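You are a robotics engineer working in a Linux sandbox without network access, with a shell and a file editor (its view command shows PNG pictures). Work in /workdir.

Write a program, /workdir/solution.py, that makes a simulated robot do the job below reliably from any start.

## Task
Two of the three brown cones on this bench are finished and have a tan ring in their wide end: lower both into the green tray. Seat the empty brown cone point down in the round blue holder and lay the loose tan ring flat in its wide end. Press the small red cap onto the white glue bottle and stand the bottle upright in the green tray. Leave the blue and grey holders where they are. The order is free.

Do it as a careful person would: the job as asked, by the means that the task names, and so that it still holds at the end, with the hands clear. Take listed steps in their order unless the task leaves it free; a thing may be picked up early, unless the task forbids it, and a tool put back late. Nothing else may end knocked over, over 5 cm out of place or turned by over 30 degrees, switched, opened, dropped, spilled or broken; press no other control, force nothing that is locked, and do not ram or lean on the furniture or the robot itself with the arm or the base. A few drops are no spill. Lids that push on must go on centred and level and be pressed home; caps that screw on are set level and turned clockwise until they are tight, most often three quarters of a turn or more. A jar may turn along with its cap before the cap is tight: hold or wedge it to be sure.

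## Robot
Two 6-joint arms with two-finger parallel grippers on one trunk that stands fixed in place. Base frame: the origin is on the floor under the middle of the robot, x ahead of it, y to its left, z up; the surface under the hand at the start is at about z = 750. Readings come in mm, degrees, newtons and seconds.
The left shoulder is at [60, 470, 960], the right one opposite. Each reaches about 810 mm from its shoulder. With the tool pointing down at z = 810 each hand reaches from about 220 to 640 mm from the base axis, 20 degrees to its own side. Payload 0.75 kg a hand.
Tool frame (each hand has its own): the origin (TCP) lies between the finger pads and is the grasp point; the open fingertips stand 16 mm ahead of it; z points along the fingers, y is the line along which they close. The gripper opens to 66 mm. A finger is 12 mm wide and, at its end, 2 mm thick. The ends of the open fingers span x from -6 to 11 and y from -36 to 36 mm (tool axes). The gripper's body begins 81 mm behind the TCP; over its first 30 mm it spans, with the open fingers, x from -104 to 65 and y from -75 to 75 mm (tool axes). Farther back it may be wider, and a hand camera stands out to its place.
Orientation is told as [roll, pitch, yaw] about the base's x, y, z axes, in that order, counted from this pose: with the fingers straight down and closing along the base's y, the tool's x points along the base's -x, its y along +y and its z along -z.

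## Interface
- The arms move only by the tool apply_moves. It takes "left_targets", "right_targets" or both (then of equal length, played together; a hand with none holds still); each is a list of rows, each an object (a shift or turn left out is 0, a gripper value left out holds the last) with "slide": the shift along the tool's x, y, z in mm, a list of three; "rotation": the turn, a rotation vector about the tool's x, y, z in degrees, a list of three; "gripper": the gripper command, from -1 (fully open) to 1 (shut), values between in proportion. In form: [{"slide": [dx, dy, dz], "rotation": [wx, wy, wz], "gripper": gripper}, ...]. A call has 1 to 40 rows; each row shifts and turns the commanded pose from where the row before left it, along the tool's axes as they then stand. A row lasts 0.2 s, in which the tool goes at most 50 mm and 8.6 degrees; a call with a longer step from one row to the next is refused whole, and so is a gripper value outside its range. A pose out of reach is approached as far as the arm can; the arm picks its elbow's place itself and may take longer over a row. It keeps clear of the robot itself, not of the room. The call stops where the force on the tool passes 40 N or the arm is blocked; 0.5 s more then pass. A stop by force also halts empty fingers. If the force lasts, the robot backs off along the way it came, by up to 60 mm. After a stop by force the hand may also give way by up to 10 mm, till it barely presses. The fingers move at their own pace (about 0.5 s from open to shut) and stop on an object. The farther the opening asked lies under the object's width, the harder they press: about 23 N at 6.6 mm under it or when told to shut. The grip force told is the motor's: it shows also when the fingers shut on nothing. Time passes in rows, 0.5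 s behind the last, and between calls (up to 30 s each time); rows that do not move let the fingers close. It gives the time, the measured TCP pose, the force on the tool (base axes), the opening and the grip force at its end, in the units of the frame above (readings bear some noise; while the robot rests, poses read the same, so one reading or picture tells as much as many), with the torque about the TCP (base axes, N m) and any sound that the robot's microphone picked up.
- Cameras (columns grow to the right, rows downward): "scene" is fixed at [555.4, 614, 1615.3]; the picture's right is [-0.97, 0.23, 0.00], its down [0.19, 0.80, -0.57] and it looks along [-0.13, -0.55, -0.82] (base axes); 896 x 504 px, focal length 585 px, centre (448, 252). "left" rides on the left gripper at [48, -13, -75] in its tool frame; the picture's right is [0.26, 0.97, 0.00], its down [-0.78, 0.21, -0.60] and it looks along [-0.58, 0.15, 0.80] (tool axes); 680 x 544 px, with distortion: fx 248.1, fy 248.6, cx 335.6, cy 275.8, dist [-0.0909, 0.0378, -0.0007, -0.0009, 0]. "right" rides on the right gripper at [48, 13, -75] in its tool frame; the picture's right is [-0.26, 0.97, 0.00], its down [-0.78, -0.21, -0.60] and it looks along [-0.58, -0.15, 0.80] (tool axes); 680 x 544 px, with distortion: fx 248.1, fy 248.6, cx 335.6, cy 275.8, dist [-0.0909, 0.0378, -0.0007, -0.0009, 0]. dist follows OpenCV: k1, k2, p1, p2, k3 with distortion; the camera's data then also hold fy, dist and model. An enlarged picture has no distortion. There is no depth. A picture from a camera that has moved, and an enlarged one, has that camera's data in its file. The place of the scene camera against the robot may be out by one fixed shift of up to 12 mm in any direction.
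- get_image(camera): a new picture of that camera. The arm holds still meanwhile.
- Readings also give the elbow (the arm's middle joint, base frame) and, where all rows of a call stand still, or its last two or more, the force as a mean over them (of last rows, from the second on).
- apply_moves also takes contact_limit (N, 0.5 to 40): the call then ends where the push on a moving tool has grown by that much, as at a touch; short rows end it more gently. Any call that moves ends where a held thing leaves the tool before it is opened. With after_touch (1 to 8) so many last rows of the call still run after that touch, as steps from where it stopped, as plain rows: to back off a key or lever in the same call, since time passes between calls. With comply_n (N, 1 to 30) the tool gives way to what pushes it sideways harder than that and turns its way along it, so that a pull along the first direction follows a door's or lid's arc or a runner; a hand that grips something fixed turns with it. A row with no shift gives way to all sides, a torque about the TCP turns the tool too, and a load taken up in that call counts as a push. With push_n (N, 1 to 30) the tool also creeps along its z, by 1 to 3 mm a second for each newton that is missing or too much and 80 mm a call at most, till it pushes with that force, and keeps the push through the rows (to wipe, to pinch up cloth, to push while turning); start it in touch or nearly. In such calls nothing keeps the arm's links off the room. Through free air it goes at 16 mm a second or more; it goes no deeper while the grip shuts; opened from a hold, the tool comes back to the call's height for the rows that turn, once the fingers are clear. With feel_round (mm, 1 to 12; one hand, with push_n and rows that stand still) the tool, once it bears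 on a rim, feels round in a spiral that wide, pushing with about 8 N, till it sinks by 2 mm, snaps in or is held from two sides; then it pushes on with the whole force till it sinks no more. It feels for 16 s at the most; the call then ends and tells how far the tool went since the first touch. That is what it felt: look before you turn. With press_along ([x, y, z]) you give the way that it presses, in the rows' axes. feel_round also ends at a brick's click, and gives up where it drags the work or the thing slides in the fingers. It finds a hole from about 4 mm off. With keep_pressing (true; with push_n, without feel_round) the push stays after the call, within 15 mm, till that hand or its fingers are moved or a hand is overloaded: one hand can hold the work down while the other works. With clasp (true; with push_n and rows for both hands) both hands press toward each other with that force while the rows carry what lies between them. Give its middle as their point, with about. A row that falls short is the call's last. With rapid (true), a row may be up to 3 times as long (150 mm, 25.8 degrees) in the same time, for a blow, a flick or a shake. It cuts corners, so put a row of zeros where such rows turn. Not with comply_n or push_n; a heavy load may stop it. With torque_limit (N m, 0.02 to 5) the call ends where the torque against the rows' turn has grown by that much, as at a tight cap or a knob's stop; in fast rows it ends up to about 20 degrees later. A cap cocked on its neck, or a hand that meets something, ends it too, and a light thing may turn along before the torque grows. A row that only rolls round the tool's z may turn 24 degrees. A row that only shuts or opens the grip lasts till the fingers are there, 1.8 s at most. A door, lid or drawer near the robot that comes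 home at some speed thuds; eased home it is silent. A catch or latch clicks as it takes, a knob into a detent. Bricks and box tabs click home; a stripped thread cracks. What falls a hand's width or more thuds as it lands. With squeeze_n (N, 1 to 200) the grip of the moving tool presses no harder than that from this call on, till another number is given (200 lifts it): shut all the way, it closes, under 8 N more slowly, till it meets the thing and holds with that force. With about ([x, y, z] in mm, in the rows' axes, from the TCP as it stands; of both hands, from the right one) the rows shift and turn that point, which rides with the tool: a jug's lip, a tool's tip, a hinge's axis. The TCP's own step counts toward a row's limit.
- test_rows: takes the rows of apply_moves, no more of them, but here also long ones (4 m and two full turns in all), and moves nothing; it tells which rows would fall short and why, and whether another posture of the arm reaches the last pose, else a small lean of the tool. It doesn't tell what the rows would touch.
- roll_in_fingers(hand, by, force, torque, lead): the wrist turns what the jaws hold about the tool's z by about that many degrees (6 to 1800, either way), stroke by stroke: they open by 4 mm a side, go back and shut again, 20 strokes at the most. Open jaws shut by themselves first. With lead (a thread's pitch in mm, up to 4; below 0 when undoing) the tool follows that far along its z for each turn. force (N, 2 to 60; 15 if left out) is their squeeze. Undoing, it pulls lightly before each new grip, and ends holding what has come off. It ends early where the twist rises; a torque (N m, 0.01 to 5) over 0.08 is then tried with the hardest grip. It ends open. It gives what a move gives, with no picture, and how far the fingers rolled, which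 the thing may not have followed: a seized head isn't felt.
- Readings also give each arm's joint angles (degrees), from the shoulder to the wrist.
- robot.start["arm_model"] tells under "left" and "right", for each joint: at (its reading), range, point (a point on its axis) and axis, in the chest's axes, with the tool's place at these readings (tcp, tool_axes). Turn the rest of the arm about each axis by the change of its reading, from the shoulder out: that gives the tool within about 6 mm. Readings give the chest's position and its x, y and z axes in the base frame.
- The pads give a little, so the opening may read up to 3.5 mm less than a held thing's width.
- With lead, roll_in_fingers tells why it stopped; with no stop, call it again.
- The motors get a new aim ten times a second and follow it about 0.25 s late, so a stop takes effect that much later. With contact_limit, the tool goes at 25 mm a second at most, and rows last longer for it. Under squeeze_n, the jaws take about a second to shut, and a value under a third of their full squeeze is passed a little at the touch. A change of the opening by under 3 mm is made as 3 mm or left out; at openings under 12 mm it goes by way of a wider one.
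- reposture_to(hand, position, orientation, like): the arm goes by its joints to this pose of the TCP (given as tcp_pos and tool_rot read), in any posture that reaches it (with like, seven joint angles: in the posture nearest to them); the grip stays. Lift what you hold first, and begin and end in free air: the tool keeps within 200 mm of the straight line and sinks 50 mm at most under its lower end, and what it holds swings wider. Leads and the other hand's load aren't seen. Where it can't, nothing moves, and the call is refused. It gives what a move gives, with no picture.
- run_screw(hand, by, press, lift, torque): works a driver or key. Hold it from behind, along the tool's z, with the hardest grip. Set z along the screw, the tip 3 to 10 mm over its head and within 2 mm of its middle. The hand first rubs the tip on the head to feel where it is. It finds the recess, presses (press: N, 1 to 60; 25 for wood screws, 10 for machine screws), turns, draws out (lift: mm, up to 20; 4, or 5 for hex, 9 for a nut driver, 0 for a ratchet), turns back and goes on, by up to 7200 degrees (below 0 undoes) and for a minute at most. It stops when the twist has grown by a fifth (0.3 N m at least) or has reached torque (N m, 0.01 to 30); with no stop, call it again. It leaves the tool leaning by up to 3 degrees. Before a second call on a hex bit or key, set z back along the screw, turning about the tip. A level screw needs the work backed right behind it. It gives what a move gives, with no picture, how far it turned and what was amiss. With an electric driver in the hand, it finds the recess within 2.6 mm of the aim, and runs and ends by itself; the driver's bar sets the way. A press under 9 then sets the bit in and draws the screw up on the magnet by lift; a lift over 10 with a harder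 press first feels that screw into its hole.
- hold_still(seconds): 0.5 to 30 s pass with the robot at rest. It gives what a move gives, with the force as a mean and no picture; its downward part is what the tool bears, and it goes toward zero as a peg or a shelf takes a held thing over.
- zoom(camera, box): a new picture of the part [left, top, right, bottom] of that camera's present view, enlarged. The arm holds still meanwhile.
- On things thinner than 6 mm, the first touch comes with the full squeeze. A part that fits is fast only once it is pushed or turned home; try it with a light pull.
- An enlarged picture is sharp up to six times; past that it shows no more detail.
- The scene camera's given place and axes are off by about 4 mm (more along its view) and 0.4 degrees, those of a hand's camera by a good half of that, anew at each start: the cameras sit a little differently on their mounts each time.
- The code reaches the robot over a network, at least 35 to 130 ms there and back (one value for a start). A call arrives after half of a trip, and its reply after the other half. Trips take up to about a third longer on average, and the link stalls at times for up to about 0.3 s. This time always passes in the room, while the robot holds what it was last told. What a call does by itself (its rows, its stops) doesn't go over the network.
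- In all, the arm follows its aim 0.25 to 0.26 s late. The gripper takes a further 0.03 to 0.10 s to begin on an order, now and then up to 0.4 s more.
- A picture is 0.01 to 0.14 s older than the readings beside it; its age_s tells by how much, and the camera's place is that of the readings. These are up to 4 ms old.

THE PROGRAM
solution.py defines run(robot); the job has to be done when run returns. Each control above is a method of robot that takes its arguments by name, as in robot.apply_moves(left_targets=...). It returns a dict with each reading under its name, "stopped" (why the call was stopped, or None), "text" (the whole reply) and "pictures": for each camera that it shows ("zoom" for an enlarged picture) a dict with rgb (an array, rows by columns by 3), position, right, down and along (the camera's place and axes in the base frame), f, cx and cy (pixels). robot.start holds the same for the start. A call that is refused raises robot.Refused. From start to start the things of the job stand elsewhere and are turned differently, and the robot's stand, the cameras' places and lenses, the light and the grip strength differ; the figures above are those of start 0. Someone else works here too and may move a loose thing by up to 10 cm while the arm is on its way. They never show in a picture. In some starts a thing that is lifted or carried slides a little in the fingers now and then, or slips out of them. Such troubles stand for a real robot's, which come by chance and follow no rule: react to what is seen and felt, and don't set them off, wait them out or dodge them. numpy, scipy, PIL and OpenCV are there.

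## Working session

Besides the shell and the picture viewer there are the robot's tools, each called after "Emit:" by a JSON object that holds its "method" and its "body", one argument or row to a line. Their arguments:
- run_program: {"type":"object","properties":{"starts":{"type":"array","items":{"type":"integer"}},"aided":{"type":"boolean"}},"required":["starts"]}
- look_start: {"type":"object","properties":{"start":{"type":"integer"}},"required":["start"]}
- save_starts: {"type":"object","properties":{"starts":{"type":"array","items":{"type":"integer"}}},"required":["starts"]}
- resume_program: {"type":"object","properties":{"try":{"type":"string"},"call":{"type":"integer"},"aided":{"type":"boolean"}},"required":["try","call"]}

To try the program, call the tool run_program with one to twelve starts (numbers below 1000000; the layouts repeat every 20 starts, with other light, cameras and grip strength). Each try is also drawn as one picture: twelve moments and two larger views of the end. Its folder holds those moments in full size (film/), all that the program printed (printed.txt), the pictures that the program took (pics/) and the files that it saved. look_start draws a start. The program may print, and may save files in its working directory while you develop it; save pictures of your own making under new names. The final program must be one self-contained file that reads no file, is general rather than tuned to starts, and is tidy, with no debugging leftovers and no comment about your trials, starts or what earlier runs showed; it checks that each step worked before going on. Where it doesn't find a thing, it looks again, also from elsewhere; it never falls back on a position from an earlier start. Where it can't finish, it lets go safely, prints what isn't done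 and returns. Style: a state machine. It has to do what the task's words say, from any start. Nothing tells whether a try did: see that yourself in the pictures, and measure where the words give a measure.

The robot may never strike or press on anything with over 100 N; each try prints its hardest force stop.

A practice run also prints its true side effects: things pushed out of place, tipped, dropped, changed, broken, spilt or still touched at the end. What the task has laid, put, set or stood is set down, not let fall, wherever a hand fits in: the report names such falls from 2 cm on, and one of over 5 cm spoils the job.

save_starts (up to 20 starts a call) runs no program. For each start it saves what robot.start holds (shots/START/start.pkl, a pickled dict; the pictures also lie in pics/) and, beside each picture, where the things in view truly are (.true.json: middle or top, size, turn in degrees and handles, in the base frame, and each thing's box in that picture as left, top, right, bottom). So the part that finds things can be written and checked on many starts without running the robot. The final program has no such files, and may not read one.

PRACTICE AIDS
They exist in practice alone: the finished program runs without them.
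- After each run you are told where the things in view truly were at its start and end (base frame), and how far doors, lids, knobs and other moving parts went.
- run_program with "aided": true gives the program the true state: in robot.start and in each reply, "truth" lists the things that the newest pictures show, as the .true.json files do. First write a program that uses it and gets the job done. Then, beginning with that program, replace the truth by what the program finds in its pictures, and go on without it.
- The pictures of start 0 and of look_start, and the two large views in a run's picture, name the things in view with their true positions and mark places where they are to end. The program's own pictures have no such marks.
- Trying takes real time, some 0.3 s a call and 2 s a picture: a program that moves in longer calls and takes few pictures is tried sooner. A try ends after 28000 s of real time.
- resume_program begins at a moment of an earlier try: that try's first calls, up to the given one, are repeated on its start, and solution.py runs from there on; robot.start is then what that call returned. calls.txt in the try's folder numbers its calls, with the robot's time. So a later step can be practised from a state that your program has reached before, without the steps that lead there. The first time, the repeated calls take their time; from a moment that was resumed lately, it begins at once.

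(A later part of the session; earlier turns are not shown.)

```bash
cd /workdir && cat src/e_world.py
```

```text
# ---------------------------------------------------------------- what is on the bench

BENCH_LOW, BENCH_HIGH = np.array([280.0, -560.0]), np.array([800.0, 560.0])
SCENE_SLACK = np.array([8.0, 8.0, 8.0, 0.4, 0.4, 0.4])
RESTING_SLACK = np.array([8.0, 8.0, 0.3, 0.3, 0.3, 10.0])
LEANING_SLACK = np.array([8.0, 8.0, 1.5, 6.0, 6.0, 10.0])
JOSTLE_SLACK = np.array([2.0, 2.0, 0.0, 0.0, 0.0, 0.5])
GRIP_SLACK = np.array([1.5, 0.6, 1.5, 2.0, 3.0, 2.0])
CREEP_SLACK = np.array([2.0, 0.2, 2.0, 0.7, 3.0, 0.7])
SLIDE_SLACK = np.array([6.0, 0.5, 6.0, 3.0, 12.0, 3.0])
STRAY = 150.0
SURELY_FALLEN = 0.62
CONE_SEAT = 4.0
RING_SEAT = 83.0
CAP_SEAT = 79.0
PERCHES = {"ring": ("empty cone", RING_SEAT, [2.0, 2.0, 3.0, 6.0, 6.0, 6.0]),
           "cap": ("bottle", CAP_SEAT, [0.5, 0.5, 1.5, 1.0, 1.0, 1.0])}
LYING_COST = 8.0
FINGER_TIP = np.array([4.0, 0.0, 16.3])


def resting(shape, R, turns):
    """The shape lying on the level with these axes, its middle over the origin, at each turn."""
    T = pose(-R @ shape.centre, R)
    return list(pose(R=rot_z(np.array(turns))) @ shifted(T, -apply(T, shape.points)[:, 2].min() * UP))


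def grips(headings, dips, height, depth, cost):
    """Tool poses with the fingertips that deep past a point on the z axis, each with its cost."""
    return [(pose(height * UP - aim(heading, dip) @ (FINGER_TIP - depth * UP), aim(heading, dip)), cost(heading, dip))
            for heading in headings for dip in dips]


def grips_astride(shape, R, waist, opening, depths):
    """Grips round the waist of the shape as it lies with these axes along x, its middle at the origin.

    The hand may be rolled about the shape's axis, with a depth given for each roll, and twisted, by
    which the closing fingers will turn the thing. It is shifted so that the open blades clear
    both thing and ground.
    """
    points = (np.vstack([part.skin(2) for part in shape.parts]) - waist * UP) @ R.T
    tips = box((0, 9), (-opening / 2, opening / 2), (FINGER_TIP[2],))
    headings = [end + twist for end in (0, 180) for twist in range(-48, 49, 12)]
    found = []
    for roll in {side * roll for roll in depths for side in (1, -1)}:
        for T, twist in grips(headings, range(30, 151, 10), 0, depths[abs(roll)], lambda h, _: abs(wrap(h, 180))):
            T = pose(R=from_rotvec(roll * R[:, 2])) @ T
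            x, y, z = apply(inverse(T), points).T
            y = y[np.abs(x - FINGER_TIP[0]) < np.where(z < FINGER_TIP[2], 10 - 0.3 * z, 0)]
            spare = (opening - np.ptp(y)) / 2
            uphill = np.sign(T[2, 1]) * max(spare - 5, 0) if roll else 0
            T = T @ pose([0, (y.max() + y.min()) / 2 + uphill, 0])
            if spare > 2.5 and apply(T, tips)[:, 2].min() > points[:, 2].min() + 1:
                cost = LYING_COST + twist / 8 + abs(roll) / 30 + 2 * max(6 - spare, 0)
                found.append((shifted(T, R @ (waist * UP - shape.centre)), cost))
    return found


def grips_on_rim():
    """Grips on a finished cone's rim, one fingertip outside it and the other in the funnel of its ring."""
    found = []
    for flat, lean, twist, flip in itertools.product(range(30, 360, 60), (-10, 0, 10), range(-30, 31, 15), (90, 270)):
        R = rot_z(flat) @ rot_y(RIM_SLANT + lean) @ FINGERS_DOWN @ rot_z(flip) @ rot_y(twist)
        tips = rot_z(flat) @ ([29.5, 0, CONE.height] - 10 * rot_y(RIM_SLANT) @ UP)
        found.append((pose(tips - R @ FINGER_TIP, R), LYING_COST + 6 + abs(twist) / 8 + abs(lean) / 5))
    return found


ALL_ROUND, SIXTH, FLATS = range(0, 360, 15), range(0, 60, 20), range(0, 360, 60)
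CONE_DEPTHS = {14: 16, 19: 13, 24: 10, 29: 7, 35: 2}  # for each dip, as deep as the open fingers allow
RIM_SLANT = 32.0
UPRIGHT, OVER = np.eye(3), rot_x(180)
CONE_LYING, CAP_LYING, BOTTLE_LYING = rot_y(71.5) @ rot_z(-30), rot_y(92.4), rot_y(90) @ rot_z(90)

# A way to hold a thing: its grips, the opening for them and the widths that the fingers may close on; how far
# off the hand pauses and how high it lifts at first; whether the thing's axis comes between the fingers.
Hold = collections.namedtuple("Hold", "grips opening widths standoff lift astride", defaults=[True])
CONE_HOLD = Hold([(shifted(T, depth * np.sin(np.radians(dip)) * UP), cost) for dip, depth in CONE_DEPTHS.items()
                  for T, cost in grips(FLATS, [dip], 55.5, depth, lambda _, dip: (dip - 19) ** 2 / 50)],
                 FULLY_OPEN, (34, 63), 75, 60)
LYING_CONE_HOLD = CONE_HOLD._replace(grips=grips_astride(CONE, CONE_LYING, 53, FULLY_OPEN, {0: 10, 18: 5, 30: 1.7}))
UPENDED_CONE_HOLD = CONE_HOLD._replace(grips=[
    (pose(R=OVER) @ T, cost) for T, cost in grips(FLATS, range(30, 151, 10), -48, 8, lambda *_: LYING_COST)])
RIM_HOLD = Hold(grips_on_rim(), 30, (8, 23), 55, 60, astride=False)
RING_HOLD = Hold(grips(FLATS, range(50, 131, 10), 14.7, 8, lambda _, dip: abs(dip - 90) / 10),
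                 FULLY_OPEN, (52, 62), 55, 40)
# A ring that has lodged on its cone's rim leaves no room for a grip: the shut fingertips go into its hole.
LODGED_RING_HOLD = RING_HOLD._replace(grips=grips(ALL_ROUND, (80, 90, 100), 0, 1, lambda _, dip: abs(dip - 90) / 10),
                                      opening=0)
CAP_HOLD = Hold(grips(ALL_ROUND, (50, 60, 70, 80, 90, 105), 23, 8, lambda _, dip: abs(dip - 80) / 15),
                36, (5, 15), 60, 40)
LYING_CAP_HOLD = CAP_HOLD._replace(grips=grips_astride(CAP, CAP_LYING, 19, CAP_HOLD.opening, {0: 2.5}))
BOTTLE_HOLD = Hold(grips(ALL_ROUND, (30, 45, 60, 75, 90, 140), 67.5, 4, lambda _, dip: abs(dip - 60) / 15),
                   42, (9, 24), 75, 40)
LYING_BOTTLE_HOLD = BOTTLE_HOLD._replace(
    grips=grips_astride(BOTTLE, BOTTLE_LYING, 70, BOTTLE_HOLD.opening, {0: 5, 15: 4, 30: 3}))

# How a kind of thing rests, as it should and after a fall; the fit that counts as finding it; its holds.
Kind = collections.namedtuple("Kind", "shape usual fallen sure standing lying upended", defaults=[()] * 3)
FALLEN_CONES = resting(CONE, CONE_LYING, ALL_ROUND) + resting(CONE, OVER, SIXTH)
EMPTY_CONE = Kind(CONE, resting(CONE, UPRIGHT, SIXTH), FALLEN_CONES, 0.55, [CONE_HOLD], [LYING_CONE_HOLD])
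FINISHED_CONE = EMPTY_CONE._replace(lying=[LYING_CONE_HOLD, RIM_HOLD], upended=[UPENDED_CONE_HOLD])
KINDS = {
    "tray": Kind(TRAY, resting(TRAY, UPRIGHT, range(0, 180, 10)), [], 0.4),
    "blue holder": Kind(BLUE_HOLDER, [np.eye(4)], [], 0.5),
    "grey holder": Kind(GREY_HOLDER, [np.eye(4)], [], 0.5),
    "first cone": FINISHED_CONE,
    "second cone": FINISHED_CONE,
    "empty cone": EMPTY_CONE,
    "ring": Kind(RING, resting(RING, UPRIGHT, SIXTH), resting(RING, OVER, SIXTH), 0.6, [RING_HOLD]),
    "cap": Kind(CAP, [np.eye(4)], resting(CAP, CAP_LYING, ALL_ROUND), 0.72, [CAP_HOLD], [LYING_CAP_HOLD]),
    "bottle": Kind(BOTTLE, resting(BOTTLE, UPRIGHT, range(0, 180, 45)), resting(BOTTLE, BOTTLE_LYING, ALL_ROUND), 0.55,
                   [BOTTLE_HOLD], [LYING_BOTTLE_HOLD]),
}


def holds_on(thing):
    """The holds that suit the thing as it rests."""
    kind = KINDS[thing.name]
    if thing.shape is RING and isinstance(thing.carrier, Thing):
        return [LODGED_RING_HOLD]
    return kind.lying if thing.lying else kind.standing if tilt(thing.T) < 90 else kind.upended


class World:
    """The things found so far, and the cameras that keep them up to date."""

    def __init__(self, robot):
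        self.robot, self.belief, self.things, self.sounds = robot, Belief(), {}, []
        self.arms = {side: Arm(robot, side, self.belief, self.sounds) for side in ("left", "right")}
        self.scene = Body(camera_pose(robot.start["pictures"]["scene"]))
        self.belief.restart(self.scene, SCENE_SLACK)
        self.white = {name: bench_colour(picture["rgb"]) for name, picture in robot.start["pictures"].items()}
        self.viewpoints = set()
        self.overview = self.view("scene", robot.start["pictures"]["scene"])

    def view(self, name, picture=None):
        picture = picture or self.robot.get_image(camera=name)["pictures"][name]
        own = self.arms.get(name)
        camera = own.camera if own else self.scene
        blinds = [part for arm in self.arms.values()
                  for part in (arm.blades() + arm.behind_blades() if arm is own else arm.whole())]
        eye = camera.position
        viewpoint = next((earlier for earlier in self.viewpoints if np.linalg.norm(earlier - eye) < 80), tuple(eye))
        self.viewpoints.add(viewpoint)
        return View(picture, camera, self.white[name], blinds, viewpoint)

    def zoom(self, point, span):
        """The scene camera's view of about span mm around the point."""
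        whole = self.overview
        size = whole.size * np.clip(span / whole.pixel(point) / whole.size[1], 1 / 6, 1)
        corner = np.clip(whole.project(point)[0] - size / 2, 0, whole.size - size)
        frame = np.r_[corner, corner + size].astype(int).tolist()
        return self.view("scene", self.robot.zoom(camera="scene", box=frame)["pictures"]["zoom"])

    def snapped(self):
        """Whether the cap was heard to snap on and has not popped off since."""
        return self.sounds[-1:] == ["snap"]

    def in_tray(self, thing):
        tray = self.things.get("tray", thing)
        return tray is not thing and (np.abs(apply(inverse(tray.T), thing.middle)[:2]) < TRAY_FLOOR[:2]).all()

    def holder_of(self, thing):
        """The holder that the thing stands in, if any."""
        holders = [t for t in self.things.values() if t.shape in HOLDERS]
        if thing.shape is CONE and tilt(thing.T) < 30:
            return next((t for t in holders if np.linalg.norm((t.position - thing.middle)[:2]) < 20), None)
        return None

    def seated(self, cone):
        """Whether a cone in a holder is down in its six-sided socket, rather than lodged askew."""
        return cone.position[2] - self.holder_of(cone).position[2] < CONE_SEAT + 3.5

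    def riders(self, thing):
        return [t for t in self.things.values() if t.carrier is thing]

    def put(self, thing):
        """Enters the thing as resting on the bench, in the tray or in a holder."""
        holder = self.holder_of(thing)
        floor = BENCH_Z + (CONE_SEAT if holder else TRAY_FLOOR[2] * self.in_tray(thing))
        thing.ride(None)
        thing.local = shifted(thing.T, (floor - apply(thing.T, thing.shape.points)[:, 2].min()) * UP)
        self.things[thing.name] = thing
        play = [0, 0, 5 if thing.handled else 1, 1.5, 1.5, 0] if holder else 0
        self.belief.restart(thing, np.maximum(LEANING_SLACK if thing.may_lean else RESTING_SLACK, play))

    def jostle(self, thing):
        """Allows for a thing having been pushed a little by the work."""
        if thing and thing.carrier is None:
            self.belief.loosen(thing, JOSTLE_SLACK)

    def settle(self, thing):
        """Enters a thing that was let go as having come to rest in the nearest way."""
        T, middle = thing.T, thing.middle
        if tilt(T) < 30:
            rest = pose(R=rot_z(bearing(T[:3, 0])))
        else:
            rest = max(KINDS[thing.name].fallen, key=lambda rest: rest[:3, 2] @ T[:3, 2])
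        thing.carrier, thing.local = None, shifted(rest, middle - apply(rest, thing.centre))
        self.put(thing)

    def perch(self, thing, local=None):
        """Enters the ring as lying in its cone, or the cap as sitting on the bottle."""
        host, height, slack = PERCHES[thing.name]
        thing.carrier, thing.local = self.things[host], pose(height * UP) if local is None else local
        self.things[thing.name] = thing
        self.belief.restart(thing, slack)

    def apart_from(self, thing):
        return [t for t in self.things.values() if thing not in (t, t.carrier)]

    def free_spots(self, thing):
        """Spots on the bench, no nearer its edge than the holders, and a cost for what is on or beside each."""
        edge = min((t.position[0] for t in self.things.values() if t.shape in HOLDERS), default=BENCH_LOW[0] + 120)
        spots = box(edge + np.arange(15, 250, 35), range(-420, 421, 35), (BENCH_Z,))
        others = np.vstack([apply(t.T, t.shape.cloud) for t in self.apart_from(thing)])
        gaps = cKDTree(others[:, :2]).query(spots[:, :2])[0]
        uv = self.overview.project(spots[:, None] + np.vstack([loop(radius, 0) for radius in (15, 35, 55)]))[0]
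        covered = (sample(self.overview.likeness("bench"), uv) < 0.3).mean(1)
        return spots[gaps > 45], (0.2 * np.maximum(85 - gaps, 0) + 60 * np.minimum(covered, 0.25))[gaps > 45]

    def follow_slide(self, view, thing):
        """Finds the held thing anew if looser fits, lower in the fingers, show that it has slid."""
        others, riders = self.apart_from(thing), self.riders(thing)
        down = -thing.carrier.T[2, :3] * [1, 0, 1]
        starts = [(0, CREEP_SLACK)] + [(drop, SLIDE_SLACK) for drop in (0, 10, 20, 30)]
        still, *slid = (try_out(view, Thing(thing.name, thing.shape, shifted(thing.local, drop * down), thing.carrier),
                                slack, others, riders, True) for drop, slack in starts)
        best = max(slid, key=merit)
        if merit(best) > max(merit(still) + 0.12, 0.35):
            thing.local = best.local
        self.belief.loosen(thing, CREEP_SLACK)

    def update(self, view):
        """Corrects everything by the view, leaving out what is not where it was thought to be."""
        for thing in self.things.values():
            thing.seen = thing.quality = 0.0
        things = [t for t in self.things.values() if view.covers(t)]
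        arm = view.camera.carrier
        fingers = [b for b in view.blinds if b.name == "finger" and b.carrier is arm and not arm.held]
        for _ in range(3):
            fit = Fit(self.belief, view, things + fingers, self.things.values())
            fit.search()
            fit.search()
            fit.refine()
            if not any(astray(t) for t in things):
                fit.keep()
                break
            fit.undo()
            things = [t for t in things if not astray(t)]
        for thing in self.things.values():
            if merit(thing) > 0.3:
                thing.witnesses[view.viewpoint] = max(merit(thing), thing.witnesses.get(view.viewpoint, 0))
            elif astray(thing) and thing.seen > 0.5 and (arm or view.viewpoint in thing.witnesses):
                thing.witnesses = {"against": -0.45}

    def candidates(self, view, thing, near):
        """Poses of the thing that fit the view, the likelier kinds first, each with a handicap."""
        kind, others = KINDS[thing.name], self.apart_from(thing)
        low, high = BENCH_LOW, BENCH_HIGH
        if near is not None:
            low, high = np.maximum(low, near[:2] - STRAY), np.minimum(high, near[:2] + STRAY)
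        disturbed = thing.handled or thing.name in self.things and thing.trust <= 0
        host, height, slack = PERCHES.get(thing.name, (None, 0, 0))
        if thing.handled and host in self.things and tilt(self.things[host].T) < 10:
            trial = Thing(thing.name, thing.shape, pose(height * UP), self.things[host])
            yield try_out(view, trial, 3 * np.array(slack), others, search=True), -0.1
        riders = [t for t in self.riders(thing) if t.shape is CAP and self.snapped()]
        for trial in detect(view, thing, riders, others, kind.usual, low, high):
            yield trial, 0.0
        for trial in detect(view, thing, riders, others, kind.fallen, low, high) if disturbed and kind.fallen else ():
            if merit(trial) > SURELY_FALLEN:
                yield trial, 0.05

    def find(self, view, name, near=None):
        """Looks for the thing in the view and adopts a find that clearly beats what was known."""
        if name == "cap" and self.snapped():
            return False
        kind = KINDS[name]
        thing = self.things.get(name) or Thing(name, kind.shape, np.eye(4))
        earlier = max(thing.witnesses.values(), default=0) if near is None else merit(thing) + 0.15
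        best, to_beat = None, max(kind.sure, merit(thing) + 0.15, earlier + 0.1)
        for trial, handicap in self.candidates(view, thing, near) if to_beat < 1 else ():
            if merit(trial) - handicap > to_beat and trial.seen > 0.35:
                best, to_beat = trial, merit(trial) - handicap
            if to_beat > 0.93:
                break
        if best is None:
            return False
        thing.local = pose(best.position, thing.T[:3, :3]) if thing.shape in HOLDERS else best.local
        thing.carrier, thing.tan_seen = best.carrier, []
        thing.witnesses = {view.viewpoint: merit(best)}
        if best.carrier:
            self.perch(thing, best.local)
        else:
            self.put(thing)
        fit = Fit(self.belief, view, [thing], self.things.values())
        fit.refine()
        fit.keep()
        return True

    def look(self, view, wanted=None):
        """Takes the view in. Returns the things that have turned up elsewhere in it."""
        arm = view.camera.carrier
        if arm and arm.held:
            self.follow_slide(view, arm.held)
        self.update(view)
        loose = [t for t in self.things.values() if t.carrier is None and not (arm and t.shape is TRAY)]
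        suspect = [t for t in loose if t.seen > 0.4 and (t.trust < 0 or t is wanted and t.quality < KINDS[t.name].sure)]
        return [t for t in suspect if self.find(view, t.name, t.middle)]

    def note_tan(self, view, cone):
        """Notes how much tan the cone shows in its wide end, if the view can tell."""
        points = apply(cone.T, np.vstack([loop(radius, 88) for radius in (17, 21, 25)]))
        uv, inside = view.project(points)
        inside &= ~view.hidden(points, [t for t in self.things.values() if t.carrier is not cone] + view.blinds)
        if inside.mean() > 0.3 and merit(cone) > 0.3:
            cone.tan_seen.append(sample(view.likeness("tan"), uv[inside]).mean())

    def sort_cones(self, view):
        """Names the untouched cones after what their wide ends show; the one in the blue holder is the first."""
        cones = [t for t in self.things.values() if t.shape is CONE and not t.handled]
        for cone in cones:
            self.note_tan(view, cone)
        for cone in cones:
            del self.things[cone.name]

        def misfit(cone, name):
            in_blue = self.holder_of(cone) is self.things.get("blue holder", cone)
            tan = np.mean(cone.tan_seen or 0.55)
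            return abs(tan - (name != "empty cone")) + 0.01 * (in_blue != (name == "first cone"))

        free = [name for name, kind in KINDS.items() if kind.shape is CONE and name not in self.things]
        names = min(itertools.permutations(free, len(cones)), key=lambda names: sum(map(misfit, cones, names)))
        for cone, name in zip(cones, names):
            cone.name, self.things[name] = name, cone
```

```bash
cd /workdir && cat src/d_arm.py; cat dev_fault.py; cat dev_log.py; cat ck.py; cat lg.py
```

```text
# ---------------------------------------------------------------- arms
# Joints: waist, shoulder, elbow, forearm roll, wrist pitch, wrist roll.

SHOULDER = np.array([60.0, 470.0, 0.0])
UPPER_ARM = np.array([59.55, 0.0, 300.0])
FOREARM = 300.0
HAND = 199.8
FULLY_OPEN = 66.0
LOWEST_JOINTS = np.array([-110, -80, 42, -165, -98, -166])
HIGHEST_JOINTS = np.array([110, 63, 165, 165, 118, 166])
SINGULAR_PITCH = 12.0
STIFFNESS = np.array([2.0, 2.35, 2.6, 0.9, 0.6, 0.3])  # N m for each degree by which a joint trails
ARM_SLACK = np.array([1.5, 1.0, 1.0, 3.0, 3.0, 3.0, 5.0, 5.0, 4.0])
ARM_DRIFT = np.array([0.1, 0.08, 0.08, 0.3, 0.25, 0.3, 0.3, 0.3, 0.3])
MOUNT_SLACK = np.array([3.0, 3.0, 3.0, 0.25, 0.25, 0.25])


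class Trouble(Exception):
    """A step did not go as planned."""


class OutOfReach(Trouble):
    """The arm has no usable posture for a pose."""


def links(shoulder, q):
    """The poses of upper arm, forearm, wrist and tool."""
    upper = pose(shoulder, rot_z(q[0]) @ rot_y(q[1]))
    fore = upper @ pose(UPPER_ARM, rot_y(q[2]))
    wrist = fore @ pose(FOREARM * UP, rot_z(q[3]) @ rot_y(q[4]))
    return upper, fore, wrist, wrist @ pose(HAND * UP, rot_z(q[5]))


def joint_levers(shoulder, q):
    """The nudge about the base's origin that a degree of each joint gives the tool."""
    upper, fore, wrist, _ = links(shoulder, q)
    axes = np.array([UP, upper[:3, 1], fore[:3, 1], fore[:3, 2], wrist[:3, 1], wrist[:3, 2]])
    points = np.array([link[:3, 3] for link in (upper, upper, fore, wrist, wrist, wrist)])
    return np.c_[np.radians(np.cross(points, axes)), axes].T


def solutions(shoulder, T):
    """Joints for the tool poses, for both signs of the wrist pitch; NaN where out of reach."""
    way = T[..., :3, 3] - HAND * T[..., :3, 2] - shoulder
    out, length = np.hypot(way[..., 0], way[..., 1]), np.linalg.norm(UPPER_ARM)
    cosine = ((way ** 2).sum(-1) - length ** 2 - FOREARM ** 2) / (2 * length * FOREARM)
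    bend = np.arccos(np.where(np.abs(cosine) < 1, cosine, np.nan))
    lean = np.arctan2(out, way[..., 2]) - np.arctan2(FOREARM * np.sin(bend), length + FOREARM * np.cos(bend))
    crank = np.arctan2(UPPER_ARM[0], UPPER_ARM[2])
    arm = np.degrees([np.arctan2(way[..., 1], way[..., 0]), lean - crank, bend + crank])
    W = rot_y(-arm[1] - arm[2]) @ rot_z(-arm[0]) @ T[..., :3, :3]
    return np.array([np.stack([*arm, *np.degrees([np.arctan2(k * W[..., 1, 2], k * W[..., 0, 2]),
                                                  k * np.arccos(np.clip(W[..., 2, 2], -1, 1)),
                                                  np.arctan2(k * W[..., 2, 1], -k * W[..., 2, 0])])], -1)
                     for k in (1, -1)])


def row(A, B):
    """The row of apply_moves that leads from pose A to pose B."""
    step = inverse(A) @ B
    return {"slide": step[:3, 3].tolist(), "rotation": to_rotvec(step[:3, :3]).tolist()}


class Arm:
    """One arm. q holds the joints as read; T is the true tool pose, as far as pictures tell it.

    Rows are relative, so command keeps track of the robot's aim; in_step tells whether it surely does.
    """

    def __init__(self, robot, side, belief, sounds):
        self.robot, self.side, self.belief, self.sounds = robot, side, belief, sounds
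        self.outward = 1 if side == "left" else -1
        self.signs = np.array([-self.outward, 1, 1, -self.outward, 1, -self.outward])
        self.shoulder = robot.start["chest position"] + self.outward * SHOULDER * [self.outward, 1, 1]
        self.errors = np.zeros(9)
        self.extra_lead = np.zeros((3, 6))
        self.q, self.held, self.in_step = None, None, False
        belief.restart(self, ARM_SLACK)
        self.note(robot.start)
        self.command = self.q + self.lead(self.q, 0)
        self.mount = inverse(self.read(self.q)) @ camera_pose(robot.start["pictures"][side])
        self.camera = Body(self.mount, self)
        belief.restart(self.camera, MOUNT_SLACK)

    def read(self, q):
        return links(self.shoulder, q)[3]

    def true(self, q):
        return shifted(self.read(q + self.errors[:6]), self.errors[6:])

    def solve(self, T):
        """The joint readings at which the tool is truly at the poses, for both wrist postures."""
        return solutions(self.shoulder, shifted(T, -self.errors[6:])) - self.errors[:6]

    def nearest(self, T, q):
        options = self.solve(T)
        options[:, 3::2] = q[3::2] + wrap(options[:, 3::2] - q[3::2])
        if np.isnan(options).any():
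            raise OutOfReach("out of reach")
        return options[np.abs(options - q).sum(1).argmin()]

    def levers(self):
        return {self: np.c_[joint_levers(self.shoulder + self.errors[6:], self.q + self.errors[:6]), np.eye(6, 3)]}

    def correct(self, step):
        self.errors = self.errors + step
        self.T = self.true(self.q)

    def take_pose(self, T, q):
        """Adopts the joints near q that give the tool pose as read, which is finer than they are."""
        J = np.linalg.solve(lever(T[:3, 3]), joint_levers(self.shoulder, q)) * np.repeat([1, 3], 3)[:, None]
        miss = difference(T, self.read(q)) * np.repeat([1, 3], 3)
        q = q + np.linalg.solve(J.T @ J + 0.05 * np.eye(6), J.T @ miss)
        if self.q is not None:
            self.belief.loosen(self, ARM_DRIFT * np.sqrt(min(np.abs(q - self.q).max() / 30, 2)))
        self.q, self.T = q, self.true(q)

    def note(self, reply):
        R = Rotation.from_euler("xyz", reply[f"{self.side}_tool_rot"], degrees=True).as_matrix()
        joints = np.delete(reply[f"{self.side}_joint angles"], 2) * self.signs
        self.take_pose(pose(reply[f"{self.side}_tcp_pos"], R @ FINGERS_DOWN), joints)
        self.opening = reply[f"{self.side}_opening"]

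    def blades(self, opening=None):
        half = (self.opening if opening is None else opening) / 2
        return [Thing("finger", BLADES[side], pose([0, side * half, 0]), self) for side in (1, -1)]

    def behind_blades(self, opening=None):
        half = (self.opening if opening is None else opening) / 2
        return [Thing("knuckle", KNUCKLES[side], pose([0, side * half, 0]), self) for side in (1, -1)] \
            + [Thing("palm", PALM, np.eye(4), self)]

    def hand(self, opening=None):
        return self.blades(opening) + self.behind_blades(opening) + [Thing("wrist", WRIST, np.eye(4), self)]

    def whole(self):
        upper, fore = links(self.shoulder, self.q)[:2]
        return self.hand() + [Thing("link", LINK, T) for T in (upper @ pose(UPPER_ARM * [0.4, 0, 0]), fore)]

    def lead(self, q, way):
        """How far the command must lie ahead of each joint to move it that way, or to hold it (0)."""
        upper, fore, wrist, tool = (link[:3, 3] @ level(q[0]) / 300 for link in links(np.zeros(3), q))
        on_shoulder = 0.45 * fore + 0.4 * wrist + 0.15 * tool - upper
        on_elbow = 0.65 * wrist + 0.35 * tool - fore
        sag = np.array([0, 1.08 * on_shoulder, 0.4 * on_elbow, 0, 0, 0])
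        friction = np.array([0.18, 0.55 + 0.6 * abs(on_shoulder), 0.5, 0.2, 0.35, 0.22])
        return way * friction - sag + self.extra_lead[way, np.arange(6)]

    def call(self, control, **arguments):
        try:
            reply = control(**arguments)
        except self.robot.Refused as refusal:
            raise Trouble(f"refused: {refusal}") from refusal
        self.note(reply)
        self.sounds += re.findall(r"\b(snap|pop)\b", reply["text"])
        self.in_step &= "hand out of reach" not in reply["text"]
        if reply["stopped"] or np.abs(self.q - self.command).max() > 15:
            self.command, self.in_step = self.q + self.lead(self.q, 0), False
            raise Trouble(f"stopped: {reply['stopped'] or 'fell short'}")
        return reply

    def send(self, commands, pace):
        """Moves the command through these joint values, at most pace mm a row."""
        rows, ends = [], []
        previous = self.command
        for command in commands:
            mm, degrees = np.linalg.norm(difference(self.read(command), self.read(previous)).reshape(2, 3), axis=1)
            n = int(max(mm / pace, degrees / 6, np.abs(command - previous).max() / 7)) + 1
            steps = np.linspace(previous, command, n + 1)
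            rows += [row(self.read(a), self.read(b)) for a, b in zip(steps, steps[1:])]
            ends += list(steps[1:])
            previous = command
        for first in range(0, len(rows), 40):
            self.command = ends[:first + 40][-1]
            self.call(self.robot.apply_moves, **{f"{self.side}_targets": rows[first:first + 40]})

    def follow(self, path, learn=True):
        """Takes the joints along the path, one point a row, and leaves them at rest."""
        commands, previous = [], self.q
        total = np.abs(np.diff(np.vstack([self.q, path]), axis=0)).sum(0)
        way = np.zeros(6, int)
        for q in path:
            before, way = way, (np.sign(q - previous) * (total > [0.05, 0.05, 0.07, 0.2, 0.15, 0.4])).astype(int)
            if (way != before)[:3].any():
                commands.append(previous + self.lead(previous, way))
            commands.append(q + self.lead(q, way))
            previous = q
        self.send(commands + commands[-1:] * 2 + [previous + self.lead(previous, 0)], 45)
        if learn:
            extra = self.extra_lead[way, np.arange(6)] + 0.5 * (previous - self.q) * np.abs(way)
            self.extra_lead[way, np.arange(6)] = np.clip(extra, -0.7, 0.7)

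    def line(self, T, pace):
        """The joints on the straight way to the tool pose."""
        path = [self.q]
        for step in between(self.T, T, pace, 5):
            path.append(self.nearest(step, path[-1]))
        return np.array(path[1:])

    def swing(self, start, end, pace):
        """The joints on the straight way in joint space."""
        coarse = np.array([self.read(q)[:3, 3] for q in np.linspace(start, end, 7)])
        length = 6 * np.linalg.norm(np.diff(coarse, axis=0), axis=1).max()
        return np.linspace(start, end, int(max(length / pace, np.abs(end - start).max() / 6)) + 2)[1:]

    def miss(self, T):
        """How far the fingertips are from where they would be at the tool pose."""
        tips = box((4,), (-20, 20), (10,))
        return np.linalg.norm(apply(T, tips) - apply(self.T, tips), axis=1).max()

    def move(self, T, pace=20, tolerance=np.inf):
        """Goes straight to the tool pose and corrects itself until it is within the tolerance."""
        self.follow(self.line(T, pace))
        for _ in range(4):
            if self.miss(T) <= tolerance:
                break
            self.follow(self.line(T, pace))
        return self.miss(T)

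    def probe(self, T):
        """Goes gently down to the tool pose without insisting. Returns how far above it the tool stays."""
        self.follow(self.line(T, 4), learn=False)
        return self.T[2, 3] - T[2, 3]

    def press(self, T, force, until):
        """Presses straight down towards the tool pose, ever harder until told or up to this force.

        The soft joints would make the tool skid sideways, so each joint is given its own share of
        the load, and what the tool still strays from the vertical through T is corrected.
        """
        correction = np.zeros(6)
        for load in np.arange(3, force + 1, 3):
            q = self.nearest(shifted(T, (self.T[2, 3] - T[2, 3]) * UP), self.q)
            correction += 0.6 * (q - self.q)
            J = np.linalg.solve(lever(T[:3, 3]), joint_levers(self.shoulder, q))
            unloaded, share = q + self.lead(q, 0) + correction, -load * np.degrees(J[2]) / 1000 / STIFFNESS
            self.send([unloaded + share] * 2, 10)
            if until() or self.T[2, 3] < T[2, 3] - 10:
                break
        self.send([unloaded + share / 3] * 2, 10)

    def reposture(self, q):
        command, before = q + self.lead(q, 0), self.command
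        T, self.command = self.read(command), command
        try:
            self.call(self.robot.reposture_to, hand=self.side, position=T[:3, 3].tolist(),
                      orientation=Rotation.from_matrix(T[:3, :3] @ FINGERS_DOWN).as_euler("xyz", degrees=True).tolist(),
                      like=np.insert(command * self.signs, 2, 0).tolist())
        except Trouble:
            self.command = before if self.command is command else self.command
            raise
        self.in_step = True

    def grip(self, opening):
        value = float(np.clip(1 - 2 * opening / FULLY_OPEN, -1, 1))
        self.call(self.robot.apply_moves, **{f"{self.side}_targets": [{"gripper": value}, {}]})


import os
_START=int(re.search(r'start(\d+)',os.getcwd())[1])
# start number -> (thing, when); tens digit picks the case
_CASES={0:('cap','aim'),1:('cap','lift'),2:('ring','lift'),3:('ring','hover'),4:('first cone','mid'),5:('empty cone','mid'),6:('bottle','lift'),7:('bottle','hover'),8:('empty cone','askew'),9:('ring','off'),10:('cap','hover'),11:('empty cone','lift'),12:('cap','mid'),13:('ring','mid'),14:('bottle','mid'),15:('empty cone','hover'),16:('first cone','tray'),17:('second cone','tray'),18:('first cone','far'),19:('empty cone','far'),20:('bottle','tray'),21:('second cone','far'),22:('first cone','host'),23:('second cone','host'),24:('cap','host'),25:('empty cone','host'),26:('ring','host'),27:('bottle','host')}
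_CASE=_CASES.get((_START-1000)//20) if _START>=1000 else None
_DONE=[]
def _drop(job):
    _DONE.append(1); L('FAULT',_CASE); job.arm.grip(job.pick.hold.opening); job.arm.grip(0); raise Trouble('stopped: slipped (injected)')
def _due(job,when): return _CASE==(job.thing.name,when) and not _DONE
def _inject(name,before):
    f=getattr(Job,name)
    def g(self): before(self); return f(self)
    g.__name__=name; setattr(Job,name,g)
def _carry(job):
    if _due(job,'lift'): _drop(job)
    if _due(job,'mid'):
        a=job.arm; spots=[job.thing.middle*[1,1,0]+r*level(h) for r in (70,100,130) for h in range(0,360,30)]
        spots=[s for s in spots if s[0]>370]
        cloud=np.vstack([apply(t.T,t.shape.cloud) for t in job.things.values() if job.thing not in (t,t.carrier)])
        a.move(shifted(a.T,(930-a.T[2,3])*UP))
        if job.thing.shape is BOTTLE and _START%2: spots=[job.host.position*[1,1,0]+[x,y,0] for x in (-60,-30) for y in (-60,0,60)]
        for s in sorted(spots,key=lambda s:-min(np.linalg.norm(cloud[:,:2]-s[:2],axis=1).min(),90)+0.05*np.linalg.norm(s[:2]-job.thing.middle[:2])):
            h=bearing(s-a.shoulder)+(_START*37)%90-45; dip={CONE:85,RING:70}.get(job.thing.shape,30)
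            T=pose(s+900*UP,aim(h,dip)); q,c=postures(a,np.array([[T,shifted(T,-60*UP)]]))
            if c[0]<np.inf: break
        travel(job.world,a,q[0,0])
        a.move(shifted(a.T,(800-apply(job.thing.T,job.thing.shape.points)[:,2].min())*UP))
        _drop(job)
    if _due(job,'tray') or _due(job,'far'):
        a=job.arm; rng=np.random.default_rng(_START); tray=job.things['tray']
        cloud=np.vstack([apply(t.T,t.shape.cloud) for t in job.things.values() if job.thing not in (t,t.carrier)])
        for _ in range(3000):
            s=apply(tray.T,[rng.uniform(-70,70),rng.uniform(-90,90),0]) if _CASE[1]=='tray' else np.array([rng.uniform(450,680),a.outward*rng.uniform(250,470),750])
            if np.linalg.norm(cloud[:,:2]-s[:2],axis=1).min()<(55 if _CASE[1]=='tray' else 80): continue
            R=aim(bearing(s-a.shoulder)+rng.uniform(-50,50),rng.uniform(30,70))@rot_z(rng.uniform(-100,100))
            T=pose(s+125*UP,R); q,c=postures(a,np.array([[shifted(T,50*UP),T]]))
            if c[0]<8 and Obstacles(job.world,a,carried=job.thing).room(a.hand(),T)>10: break
        travel(job.world,a,q[0,0]); a.move(T); _drop(job)
def _lower(job):
    if _due(job,'hover'): _drop(job)
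    if _due(job,'askew'): _DONE.append(1); job.place=job.place._replace(pose=shifted(job.place.pose,7*UP)@pose(R=rot_z(30-wrap(bearing(job.place.pose[:3,0]),60))))
    if _due(job,'off'): _DONE.append(1); job.place=job.place._replace(pose=shifted(job.place.pose,(5,7,9,12,16)[_START%5]*level(_START*77)+(2+_START%5)*UP))
_inject('carry',_carry); _inject('lower',_lower)
if _CASE==('cap','aim'):
    _pb0=Arm.probe
    def _pb1(a,T):
        if not _DONE:
            _DONE.append(1); L('FAULT aim'); d=4.5*unit((a.held.position-a.camera.position)*[1,1,0])@rot_z(90*(_START%4))
            a.move(shifted(a.T,d),8,1.0); T=shifted(T,d)
        return _pb0(a,T)
    Arm.probe=_pb1
if _CASE:
    _first={'cap':['first cone','second cone','cap'],'bottle':['first cone','second cone','cap','bottle'],'ring':['first cone','empty cone','ring'],'empty cone':['first cone','empty cone'],'first cone':['first cone'],'second cone':['first cone','second cone']}[_CASE[0]]
    _choose=Job.choose
    def _ch(self):
        for n in STEPS:
            if n not in _first: self.attempts[n]=99
        return _choose(self)
    _ch.__name__='choose'; Job.choose=_ch

if _CASE and _CASE[1]=='host':
    _sight0=Job.sight
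    def _sight1(job,wanted):
        _sight0(job,wanted)
        if job.arm.held and wanted is job.host and _due(job,'host'):
            _DONE.append(1); rng=np.random.default_rng(_START)
            group=[t for t in (job.host,job.world.holder_of(job.host)) if t]
            cloud=np.vstack([apply(t.T,t.shape.cloud) for t in job.things.values() if t not in group and t.carrier is None and not (job.host.shape is TRAY and job.world.in_tray(t))])
            for k in range(500):
                d=rng.uniform(35,100)*level(rng.uniform(0,360)); c=np.vstack([apply(t.T,t.shape.cloud) for t in group])+d
                if cKDTree(cloud[:,:2]).query(c[:,:2])[0].min()>max(35-k/10,2) and (job.host.position+d)[0]>330: break
            L('FAULT host shifted',d)
            for t in group: t.local=shifted(t.local,d)
    Job.sight=_sight1


import pickle,time,io
np.set_printoptions(precision=1,suppress=True,linewidth=200)
_LOG=open('log.txt','w'); _N=[0]; _T0=time.time(); _LAST={}
def L(*a): print(*a,file=_LOG,flush=True)
_SHAPES={k:v for k,v in list(globals().items()) if isinstance(v,Shape)}
for _s in (1,-1): _SHAPES['BLADES%d'%_s]=BLADES[_s]; _SHAPES['KNUCKLES%d'%_s]=KNUCKLES[_s]
def _plain(w,view):
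    def ref(b): return None if b is None else ('arm',b.side) if isinstance(b,Arm) else ('thing',b.name)
    def own(o):
        if o is w.scene: return ('scene',)
        for h,a in w.arms.items():
            if o is a.camera: return ('camera',h)
        return ref(o)
    return dict(cov=w.belief.covariance.astype(np.float64),spans=[(own(o),s.start,s.stop) for o,s in w.belief.spans.items()],scene=w.scene.local,
        arms={h:dict(q=a.q,errors=a.errors,opening=a.opening,held=a.held and a.held.name,camera=a.camera.local) for h,a in w.arms.items()},
        things={n:dict(local=t.local,carrier=ref(t.carrier),wit=t.witnesses) for n,t in w.things.items()},
        cam=view.camera.carrier.side if view.camera.carrier else 'scene',meta=view.meta,truth=_LAST.get('truth'))
def _doubt(self,body,other):
    m=(np.linalg.inv(lever(body.middle))@(self.levers(body)-self.levers(other)))[:3]; return np.sqrt(np.linalg.eigvalsh(m@self.covariance@m.T)[-1])
Belief.doubt=_doubt
_vinit=View.__init__
def _vi(self,picture,*a,**k): _vinit(self,picture,*a,**k); self.meta={k:v for k,v in picture.items() if k!='rgb'}
View.__init__=_vi
_TN={CONE:('finished cone','brown cone'),RING:('tan ring',),CAP:('glue bottle cap',),BOTTLE:('glue bottle',),TRAY:('green packing tray',),BLUE_HOLDER:('cone holder',),GREY_HOLDER:('cone holder',)}
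def _err(t):
    c=[x for x in _LAST.get('truth') or [] if x['name'] in _TN[t.shape] and 'centre' in x]
    if not c: return ''
    x=min(c,key=lambda x:np.linalg.norm(t.middle-x['centre'])); return ' e%s t%d/%d'%(np.round(t.middle-x['centre']).astype(int),tilt(t.T),x['tilt'])
_look=World.look
def _lk(w,view,wanted=None):
    _N[0]+=1; st=_plain(w,view); pickle.dump(st,open('s%03d.pkl'%_N[0],'wb')); cv2.imwrite('s%03d.png'%_N[0],view.rgb[...,::-1])
    t0=time.time(); r=_look(w,view,wanted); job=_LAST['job']
    L(' look %d %s %.1fs'%(_N[0],st['cam'],time.time()-t0),' | '.join('%s %.1f %.2f%s'%(n[:4],t.seen,t.quality,_err(t) if t in (job.thing,job.host) else '') for n,t in w.things.items() if t.seen>0.1 or t in (job.thing,job.host)),'MOVED' if r else '',[t.name for t in r] or '')
    a=view.camera.carrier
    if a and job.thing: L('     errors',a.errors,'in tool',apply(inverse(a.T),job.thing.middle),'axis',(a.T[:3,:3].T@job.thing.T[:3,2]*100).round(),'doubt %.1f'%w.belief.doubt(job.thing,job.host if a.held else a))
    im=(255*(view.rgb/255.)**0.7).astype(np.uint8); al=list(w.things.values())+view.blinds
    for t in list(w.things.values())+[b for b in view.blinds if b.name=='finger' and b.carrier is a]:
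        if not view.covers(t): continue
        o=Outline(view,t,al)
        if o.count<1: continue
        off,ww=o.measure(4)
        for uv,d,k in zip(o.uv,off,ww):
            x,y=np.round(uv).astype(int); im[max(y,0):y+2,max(x,0):x+2]=(0,255,0) if k>0.4 and abs(d)<1.5 else (255,0,255)
    cv2.imwrite('a%03d.jpg'%_N[0],im[...,::-1])
    return r
World.look=_lk
_find=World.find
def _fd(w,view,name,near=None):
    t0=time.time(); r=_find(w,view,name,near); t=w.things.get(name)
    L('  find',name,r,'%.1fs'%(time.time()-t0),*(('%.2f'%t.trust,t.middle,_err(t)) if r else ())); return r
World.find=_fd
_fs=World.follow_slide
def _fsl(w,view,t):
    T=t.local; _fs(w,view,t)
    if t.local is not T: L('  SLIDE',apply(t.local,t.centre)-apply(T,t.centre),difference(t.local,T)[3:])
World.follow_slide=_fsl
class _Rob:
    def __init__(s,r): s._r=r; s.start=r.start; s.Refused=r.Refused; s.n=0
    def __getattr__(s,k):
        f=getattr(s._r,k)
        def g(**a):
            r=f(**a); s.n+=1
            if 'truth' in r and r.get('pictures'): _LAST['truth']=r['truth']
            if 't' in r: _LAST['t']=r['t']
            if k in('apply_moves','reposture_to'):
                tx=r['text']
                odd=[l for l in tx.split('\n') if not l.startswith(('t:','left_','right_','chest','left joints allow','right joints allow'))]
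                if r['stopped'] or odd: L('   !!',s.n,k,r['stopped'],' / '.join(odd)[:300],r.get('heard'))
            return r
        return g
_note=Arm.note
def _nt(a,reply): _note(a,reply); a.reply=reply
Arm.note=_nt
_move=Arm.move
def _mv(a,T,pace=20,tolerance=np.inf):
    n=a.robot.n; r=_move(a,T,pace,tolerance); L('   move %s calls %d..%d miss %.1f'%(T[:3,3],n+1,a.robot.n,r),difference(a.T,T),'F',np.array(a.reply[a.side+'_force'])); return r
Arm.move=_mv
_probe=Arm.probe
def _pb(a,T):
    r=_probe(a,T); L('   probe call %d short %.1f'%(a.robot.n,r),difference(a.T,T),'F',np.array(a.reply[a.side+'_force'])); return r
Arm.probe=_pb
_grip=Arm.grip
def _gp(a,o,*k): _grip(a,o,*k); L('   grip',o,'->',a.opening,a.reply[a.side+'_gripper_force'])
Arm.grip=_gp
_press=Arm.press
def _pr(a,T,*x,**k):
    send=a.send
    def sd(*y,**z): send(*y,**z); L('    press',a.robot.n,difference(a.T,T),'cmd',a.command-a.q,'F',np.array(a.reply[a.side+'_force']),a.opening)
    a.send=sd
    try: return _press(a,T,*x,**k)
    finally: del a.send
Arm.press=_pr
def _wrap(name):
    f=getattr(Job,name)
    def g(self):
        L('==',name,self.thing and self.thing.name,'call',self.world.robot.n,'t',_LAST.get('t'),'real %d'%(time.time()-_T0))
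        try: r=f(self)
        except Trouble as e: L('TROUBLE',e); raise
        way=self.pick if name=='choose' and r==self.approach else self.place if name=='carry' else None
        if way: L('   way',self.thing.name,self.arm.side,'%.1f'%way.cost,'' if way.hold.astride else 'RIM',way.q.round())
        return r
    g.__name__=name; setattr(Job,name,g)
for _n in 'survey choose approach centre grip carry lower thread press release check recover finish put_back nudge give_up review'.split():
    if hasattr(Job,_n): _wrap(_n)
def run(robot):
    job=Job(_Rob(robot)); _LAST['job']=job; job.run()
"""judge runs from the last truth in the logs is not possible unaided; print digest of troubles per start"""
import sys,glob,re
for d in sorted(glob.glob('/workdir/runs/'+sys.argv[1]+'_*'),key=lambda d:int(d.split('start')[1])):
    try: L=open(d+'/log.txt').read().split('\n')
    except OSError: continue
    ev=[]; state=''
    for n,l in enumerate(L,1):
        if l.startswith('=='): state=' '.join(l.split(' call')[0].split()[1:])
        if l.startswith('TROUBLE'): ev.append('%d T[%s] %s'%(n,state,l[8:60]))
        elif 'SLIDE' in l:
            v=[float(x) for x in re.findall(r'-?\d+\.?\d*',l)]
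            if sum(x*x for x in v[:3])>36: ev.append('%d slide[%s] %s'%(n,state,v))
        elif ' find ' in l and 'True' in l and n>12: ev.append('%d re[%s] %s'%(n,state,re.sub(r'True \S+','',l.strip()[5:]).replace('  ',' ')))
        elif 'pop' in l: ev.append('%d POP'%n)
        elif ' move ' in l and float(re.search(r'miss (\S+)',l).group(1))>4.5: ev.append('%d miss[%s] %s'%(n,state,l[l.index('calls'):][:60]))
    print(d.split('_')[-1],'looks',len(glob.glob(d+'/s*.pkl')))
    for e in ev[:14]: print('    ',e)
import sys,glob,re
d=glob.glob(f'/workdir/runs/{int(sys.argv[1]):03d}_start{sys.argv[2]}')[0]
ls=open(d+'/log.txt').read().split('\n')
if len(sys.argv)==3:
    for k,l in enumerate(ls):
        if re.match(r'(== (survey|approach|put_back|finish|give_up|nudge)|TROUBLE|  SLIDE|   !!|  find .* True)',l) and k>11: print(k,l[:170])
else:
    for k in range(int(sys.argv[3]),min(len(ls),int(sys.argv[4]))):
        l=ls[k]
        if len(sys.argv)>5 and re.match(sys.argv[5],l): continue
        print(k,re.sub(r' +',' ',l)[:230])
```

```bash
cd /workdir && for f in runs/0[34]*_start*/printed.txt; do s=${f#*start}; s=${s%%/*}; if [ $s -lt 1000 ]; then if grep -qi "slip\|left the\|do not hold\|Not done\|slid" $f; then echo "${f%/printed.txt}: $(tr '\n' '|' < $f | cut -c1-330)"; fi; fi; done; echo; for r in 030 031 032 033 034 035 036 037 038 039 040 041 042 043; do echo -n "$r: "; echo runs/${r}_start* | sed 's/runs\/[0-9]*_start//g'; done
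```

```text
runs/030_start100: carry: stopped: stopped in row 39 (left hand): the held thing left the tool; the commanded pose is now the measured one|The job is done.|
runs/030_start12: carry: stopped: stopped in row 6 (left hand): the held thing left the tool; the commanded pose is now the measured one|carry: stopped: stopped in row 26 (left hand): the held thing left the tool; the commanded pose is now the measured one|The job is done.|
runs/030_start94: carry: stopped: stopped in row 18 (left hand): the held thing left the tool; the commanded pose is now the measured one|approach: the first cone has moved|approach: the first cone has moved|lower: the bottle has moved|approach: the first cone has moved|grip: stopped: stopped in row 6 (right hand): the held thing left the tool; t
runs/030_start98: lower: stopped: stopped in row 6 (right hand): the held thing left the tool; the commanded pose is now the measured one|carry: stopped: stopped in row 22 (right hand): the held thing left the tool; the commanded pose is now the measured one|carry: stopped: stopped in row 18 (right hand): the held thing left the tool; the command
runs/031_start12: carry: stopped: stopped in row 9 (left hand): the held thing left the tool; the commanded pose is now the measured one|The job is done.|
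runs/031_start46: carry: stopped: stopped in row 18 (right hand): the held thing left the tool; the commanded pose is now the measured one|carry: the fingers do not hold the second cone|The job is done.|
runs/032_start98: Not done: a finished cone is not in the tray; the cap is not pressed onto the bottle; the bottle does not stand in the tray; the empty cone is not seated in the blue holder; the ring does not lie flat in its cone|
runs/033_start46: grip: the fingers have missed the second cone|grip: the fingers have missed the second cone|grip: the fingers have missed the second cone|Not done: the cap is not pressed onto the bottle; the bottle does not stand in the tray; the empty cone is not seated in the blue holder; the ring does not lie flat in its cone|
runs/034_start1: grip: the fingers have missed the first cone|approach: the first cone has moved|grip: stopped: stopped in row 4 (left hand): the held thing left the tool; the commanded pose is now the measured one|Not done: a finished cone is not in the tray; the cap is not pressed onto the bottle; the bottle does not stand in the tray; the emp
runs/034_start10: grip: stopped: stopped in row 4 (left hand): the held thing left the tool; the commanded pose is now the measured one|grip: stopped: stopped in row 4 (left hand): the held thing left the tool; the commanded pose is now the measured one|grip: stopped: stopped in row 4 (left hand): the held thing left the tool; the commanded pose 
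runs/034_start17: grip: stopped: stopped in row 2 (left hand): the held thing left the tool; the commanded pose is now the measured one|grip: the fingers have missed the first cone|grip: stopped: stopped in row 4 (left hand): the held thing left the tool; the commanded pose is now the measured one|grip: the fingers have missed the first cone|grip
runs/034_start2: grip: the fingers have missed the first cone|approach: the first cone has moved|lower: the first cone has slid in the fingers|grip: the fingers have missed the first cone|Not done: a finished cone is not in the tray; the cap is not pressed onto the bottle; the bottle does not stand in the tray; the empty cone is not seated in th
runs/035_start1: Not done: a finished cone is not in the tray; the cap is not pressed onto the bottle; the bottle does not stand in the tray; the empty cone is not seated in the blue holder; the ring does not lie flat in its cone|
runs/035_start10: Not done: a finished cone is not in the tray; the cap is not pressed onto the bottle; the bottle does not stand in the tray; the empty cone is not seated in the blue holder; the ring does not lie flat in its cone; the first cone fell into its place|
runs/035_start17: Not done: a finished cone is not in the tray; the cap is not pressed onto the bottle; the bottle does not stand in the tray; the empty cone is not seated in the blue holder; the ring does not lie flat in its cone|
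runs/035_start2: Not done: a finished cone is not in the tray; the cap is not pressed onto the bottle; the bottle does not stand in the tray; the empty cone is not seated in the blue holder; the ring does not lie flat in its cone|
runs/036_start94: Not done: the cap is not pressed onto the bottle; the bottle does not stand in the tray; the empty cone is not seated in the blue holder; the ring does not lie flat in its cone|
runs/037_start46: Not done: the cap is not pressed onto the bottle; the bottle does not stand in the tray; the empty cone is not seated in the blue holder; the ring does not lie flat in its cone; the second cone fell into its place|
runs/038_start46: Not done: the cap is not pressed onto the bottle; the bottle does not stand in the tray; the empty cone is not seated in the blue holder; the ring does not lie flat in its cone|
runs/039_start1: grip: the fingers have missed the first cone|approach: the first cone has moved|Not done: a finished cone is not in the tray; the cap is not pressed onto the bottle; the bottle does not stand in the tray; the empty cone is not seated in the blue holder; the ring does not lie flat in its cone|
runs/039_start10: grip: the fingers have missed the first cone|approach: the first cone has moved|carry: the fingers do not hold the first cone|grip: the fingers have missed the first cone|grip: the fingers have missed the first cone|Not done: a finished cone is not in the tray; the cap is not pressed onto the bottle; the bottle does not stand in
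runs/039_start11: grip: the fingers have missed the first cone|approach: the first cone has moved|approach: the fingers do not get round the first cone|Not done: a finished cone is not in the tray; the cap is not pressed onto the bottle; the bottle does not stand in the tray; the empty cone is not seated in the blue holder; the ring does not lie 
runs/039_start17: approach: the first cone has moved|Not done: a finished cone is not in the tray; the cap is not pressed onto the bottle; the bottle does not stand in the tray; the empty cone is not seated in the blue holder; the ring does not lie flat in its cone|
runs/040_start109: carry: stopped: stopped in row 14 (right hand): the held thing left the tool; the commanded pose is now the measured one|The job is done.|
runs/040_start113: carry: stopped: stopped in row 21 (right hand): the held thing left the tool; the commanded pose is now the measured one|Not done: the first cone fell into its place|
runs/040_start115: approach: the fingers do not get round the cap|approach: the fingers do not get round the cap|approach: the fingers do not get round the cap|approach: the fingers do not get round the cap|approach: the fingers do not get round the cap|approach: the fingers do not get round the cap|approach: the fingers do not get round the cap|l
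runs/043_start120: carry: stopped: stopped in row 40 (left hand): the held thing left the tool; the commanded pose is now the measured one|Not done: the first cone fell into its place|
runs/043_start122: lower: the first cone has slid in the fingers|The job is done.|

030: 100 102 12 33 46 72 94 98
031: 100 102 12 33 46 93 94 98
032: 98
033: 46
034: 1 10 17 2
035: 1 10 17 2
036: 94
037: 46
038: 46
039: 1 10 11 17
040: 104 105 106 107 108 109 110 111 112 113 114 115
041: 115 1441 1446 1452 1467 1473 1483 1490 1504 1511 1528 1545
042: 1027 1049 1116 1134 1168 1186 1217 1243 1271 1285 1310 1412
043: 116 117 118 119 120 121 122 123 124 125 126 127
```

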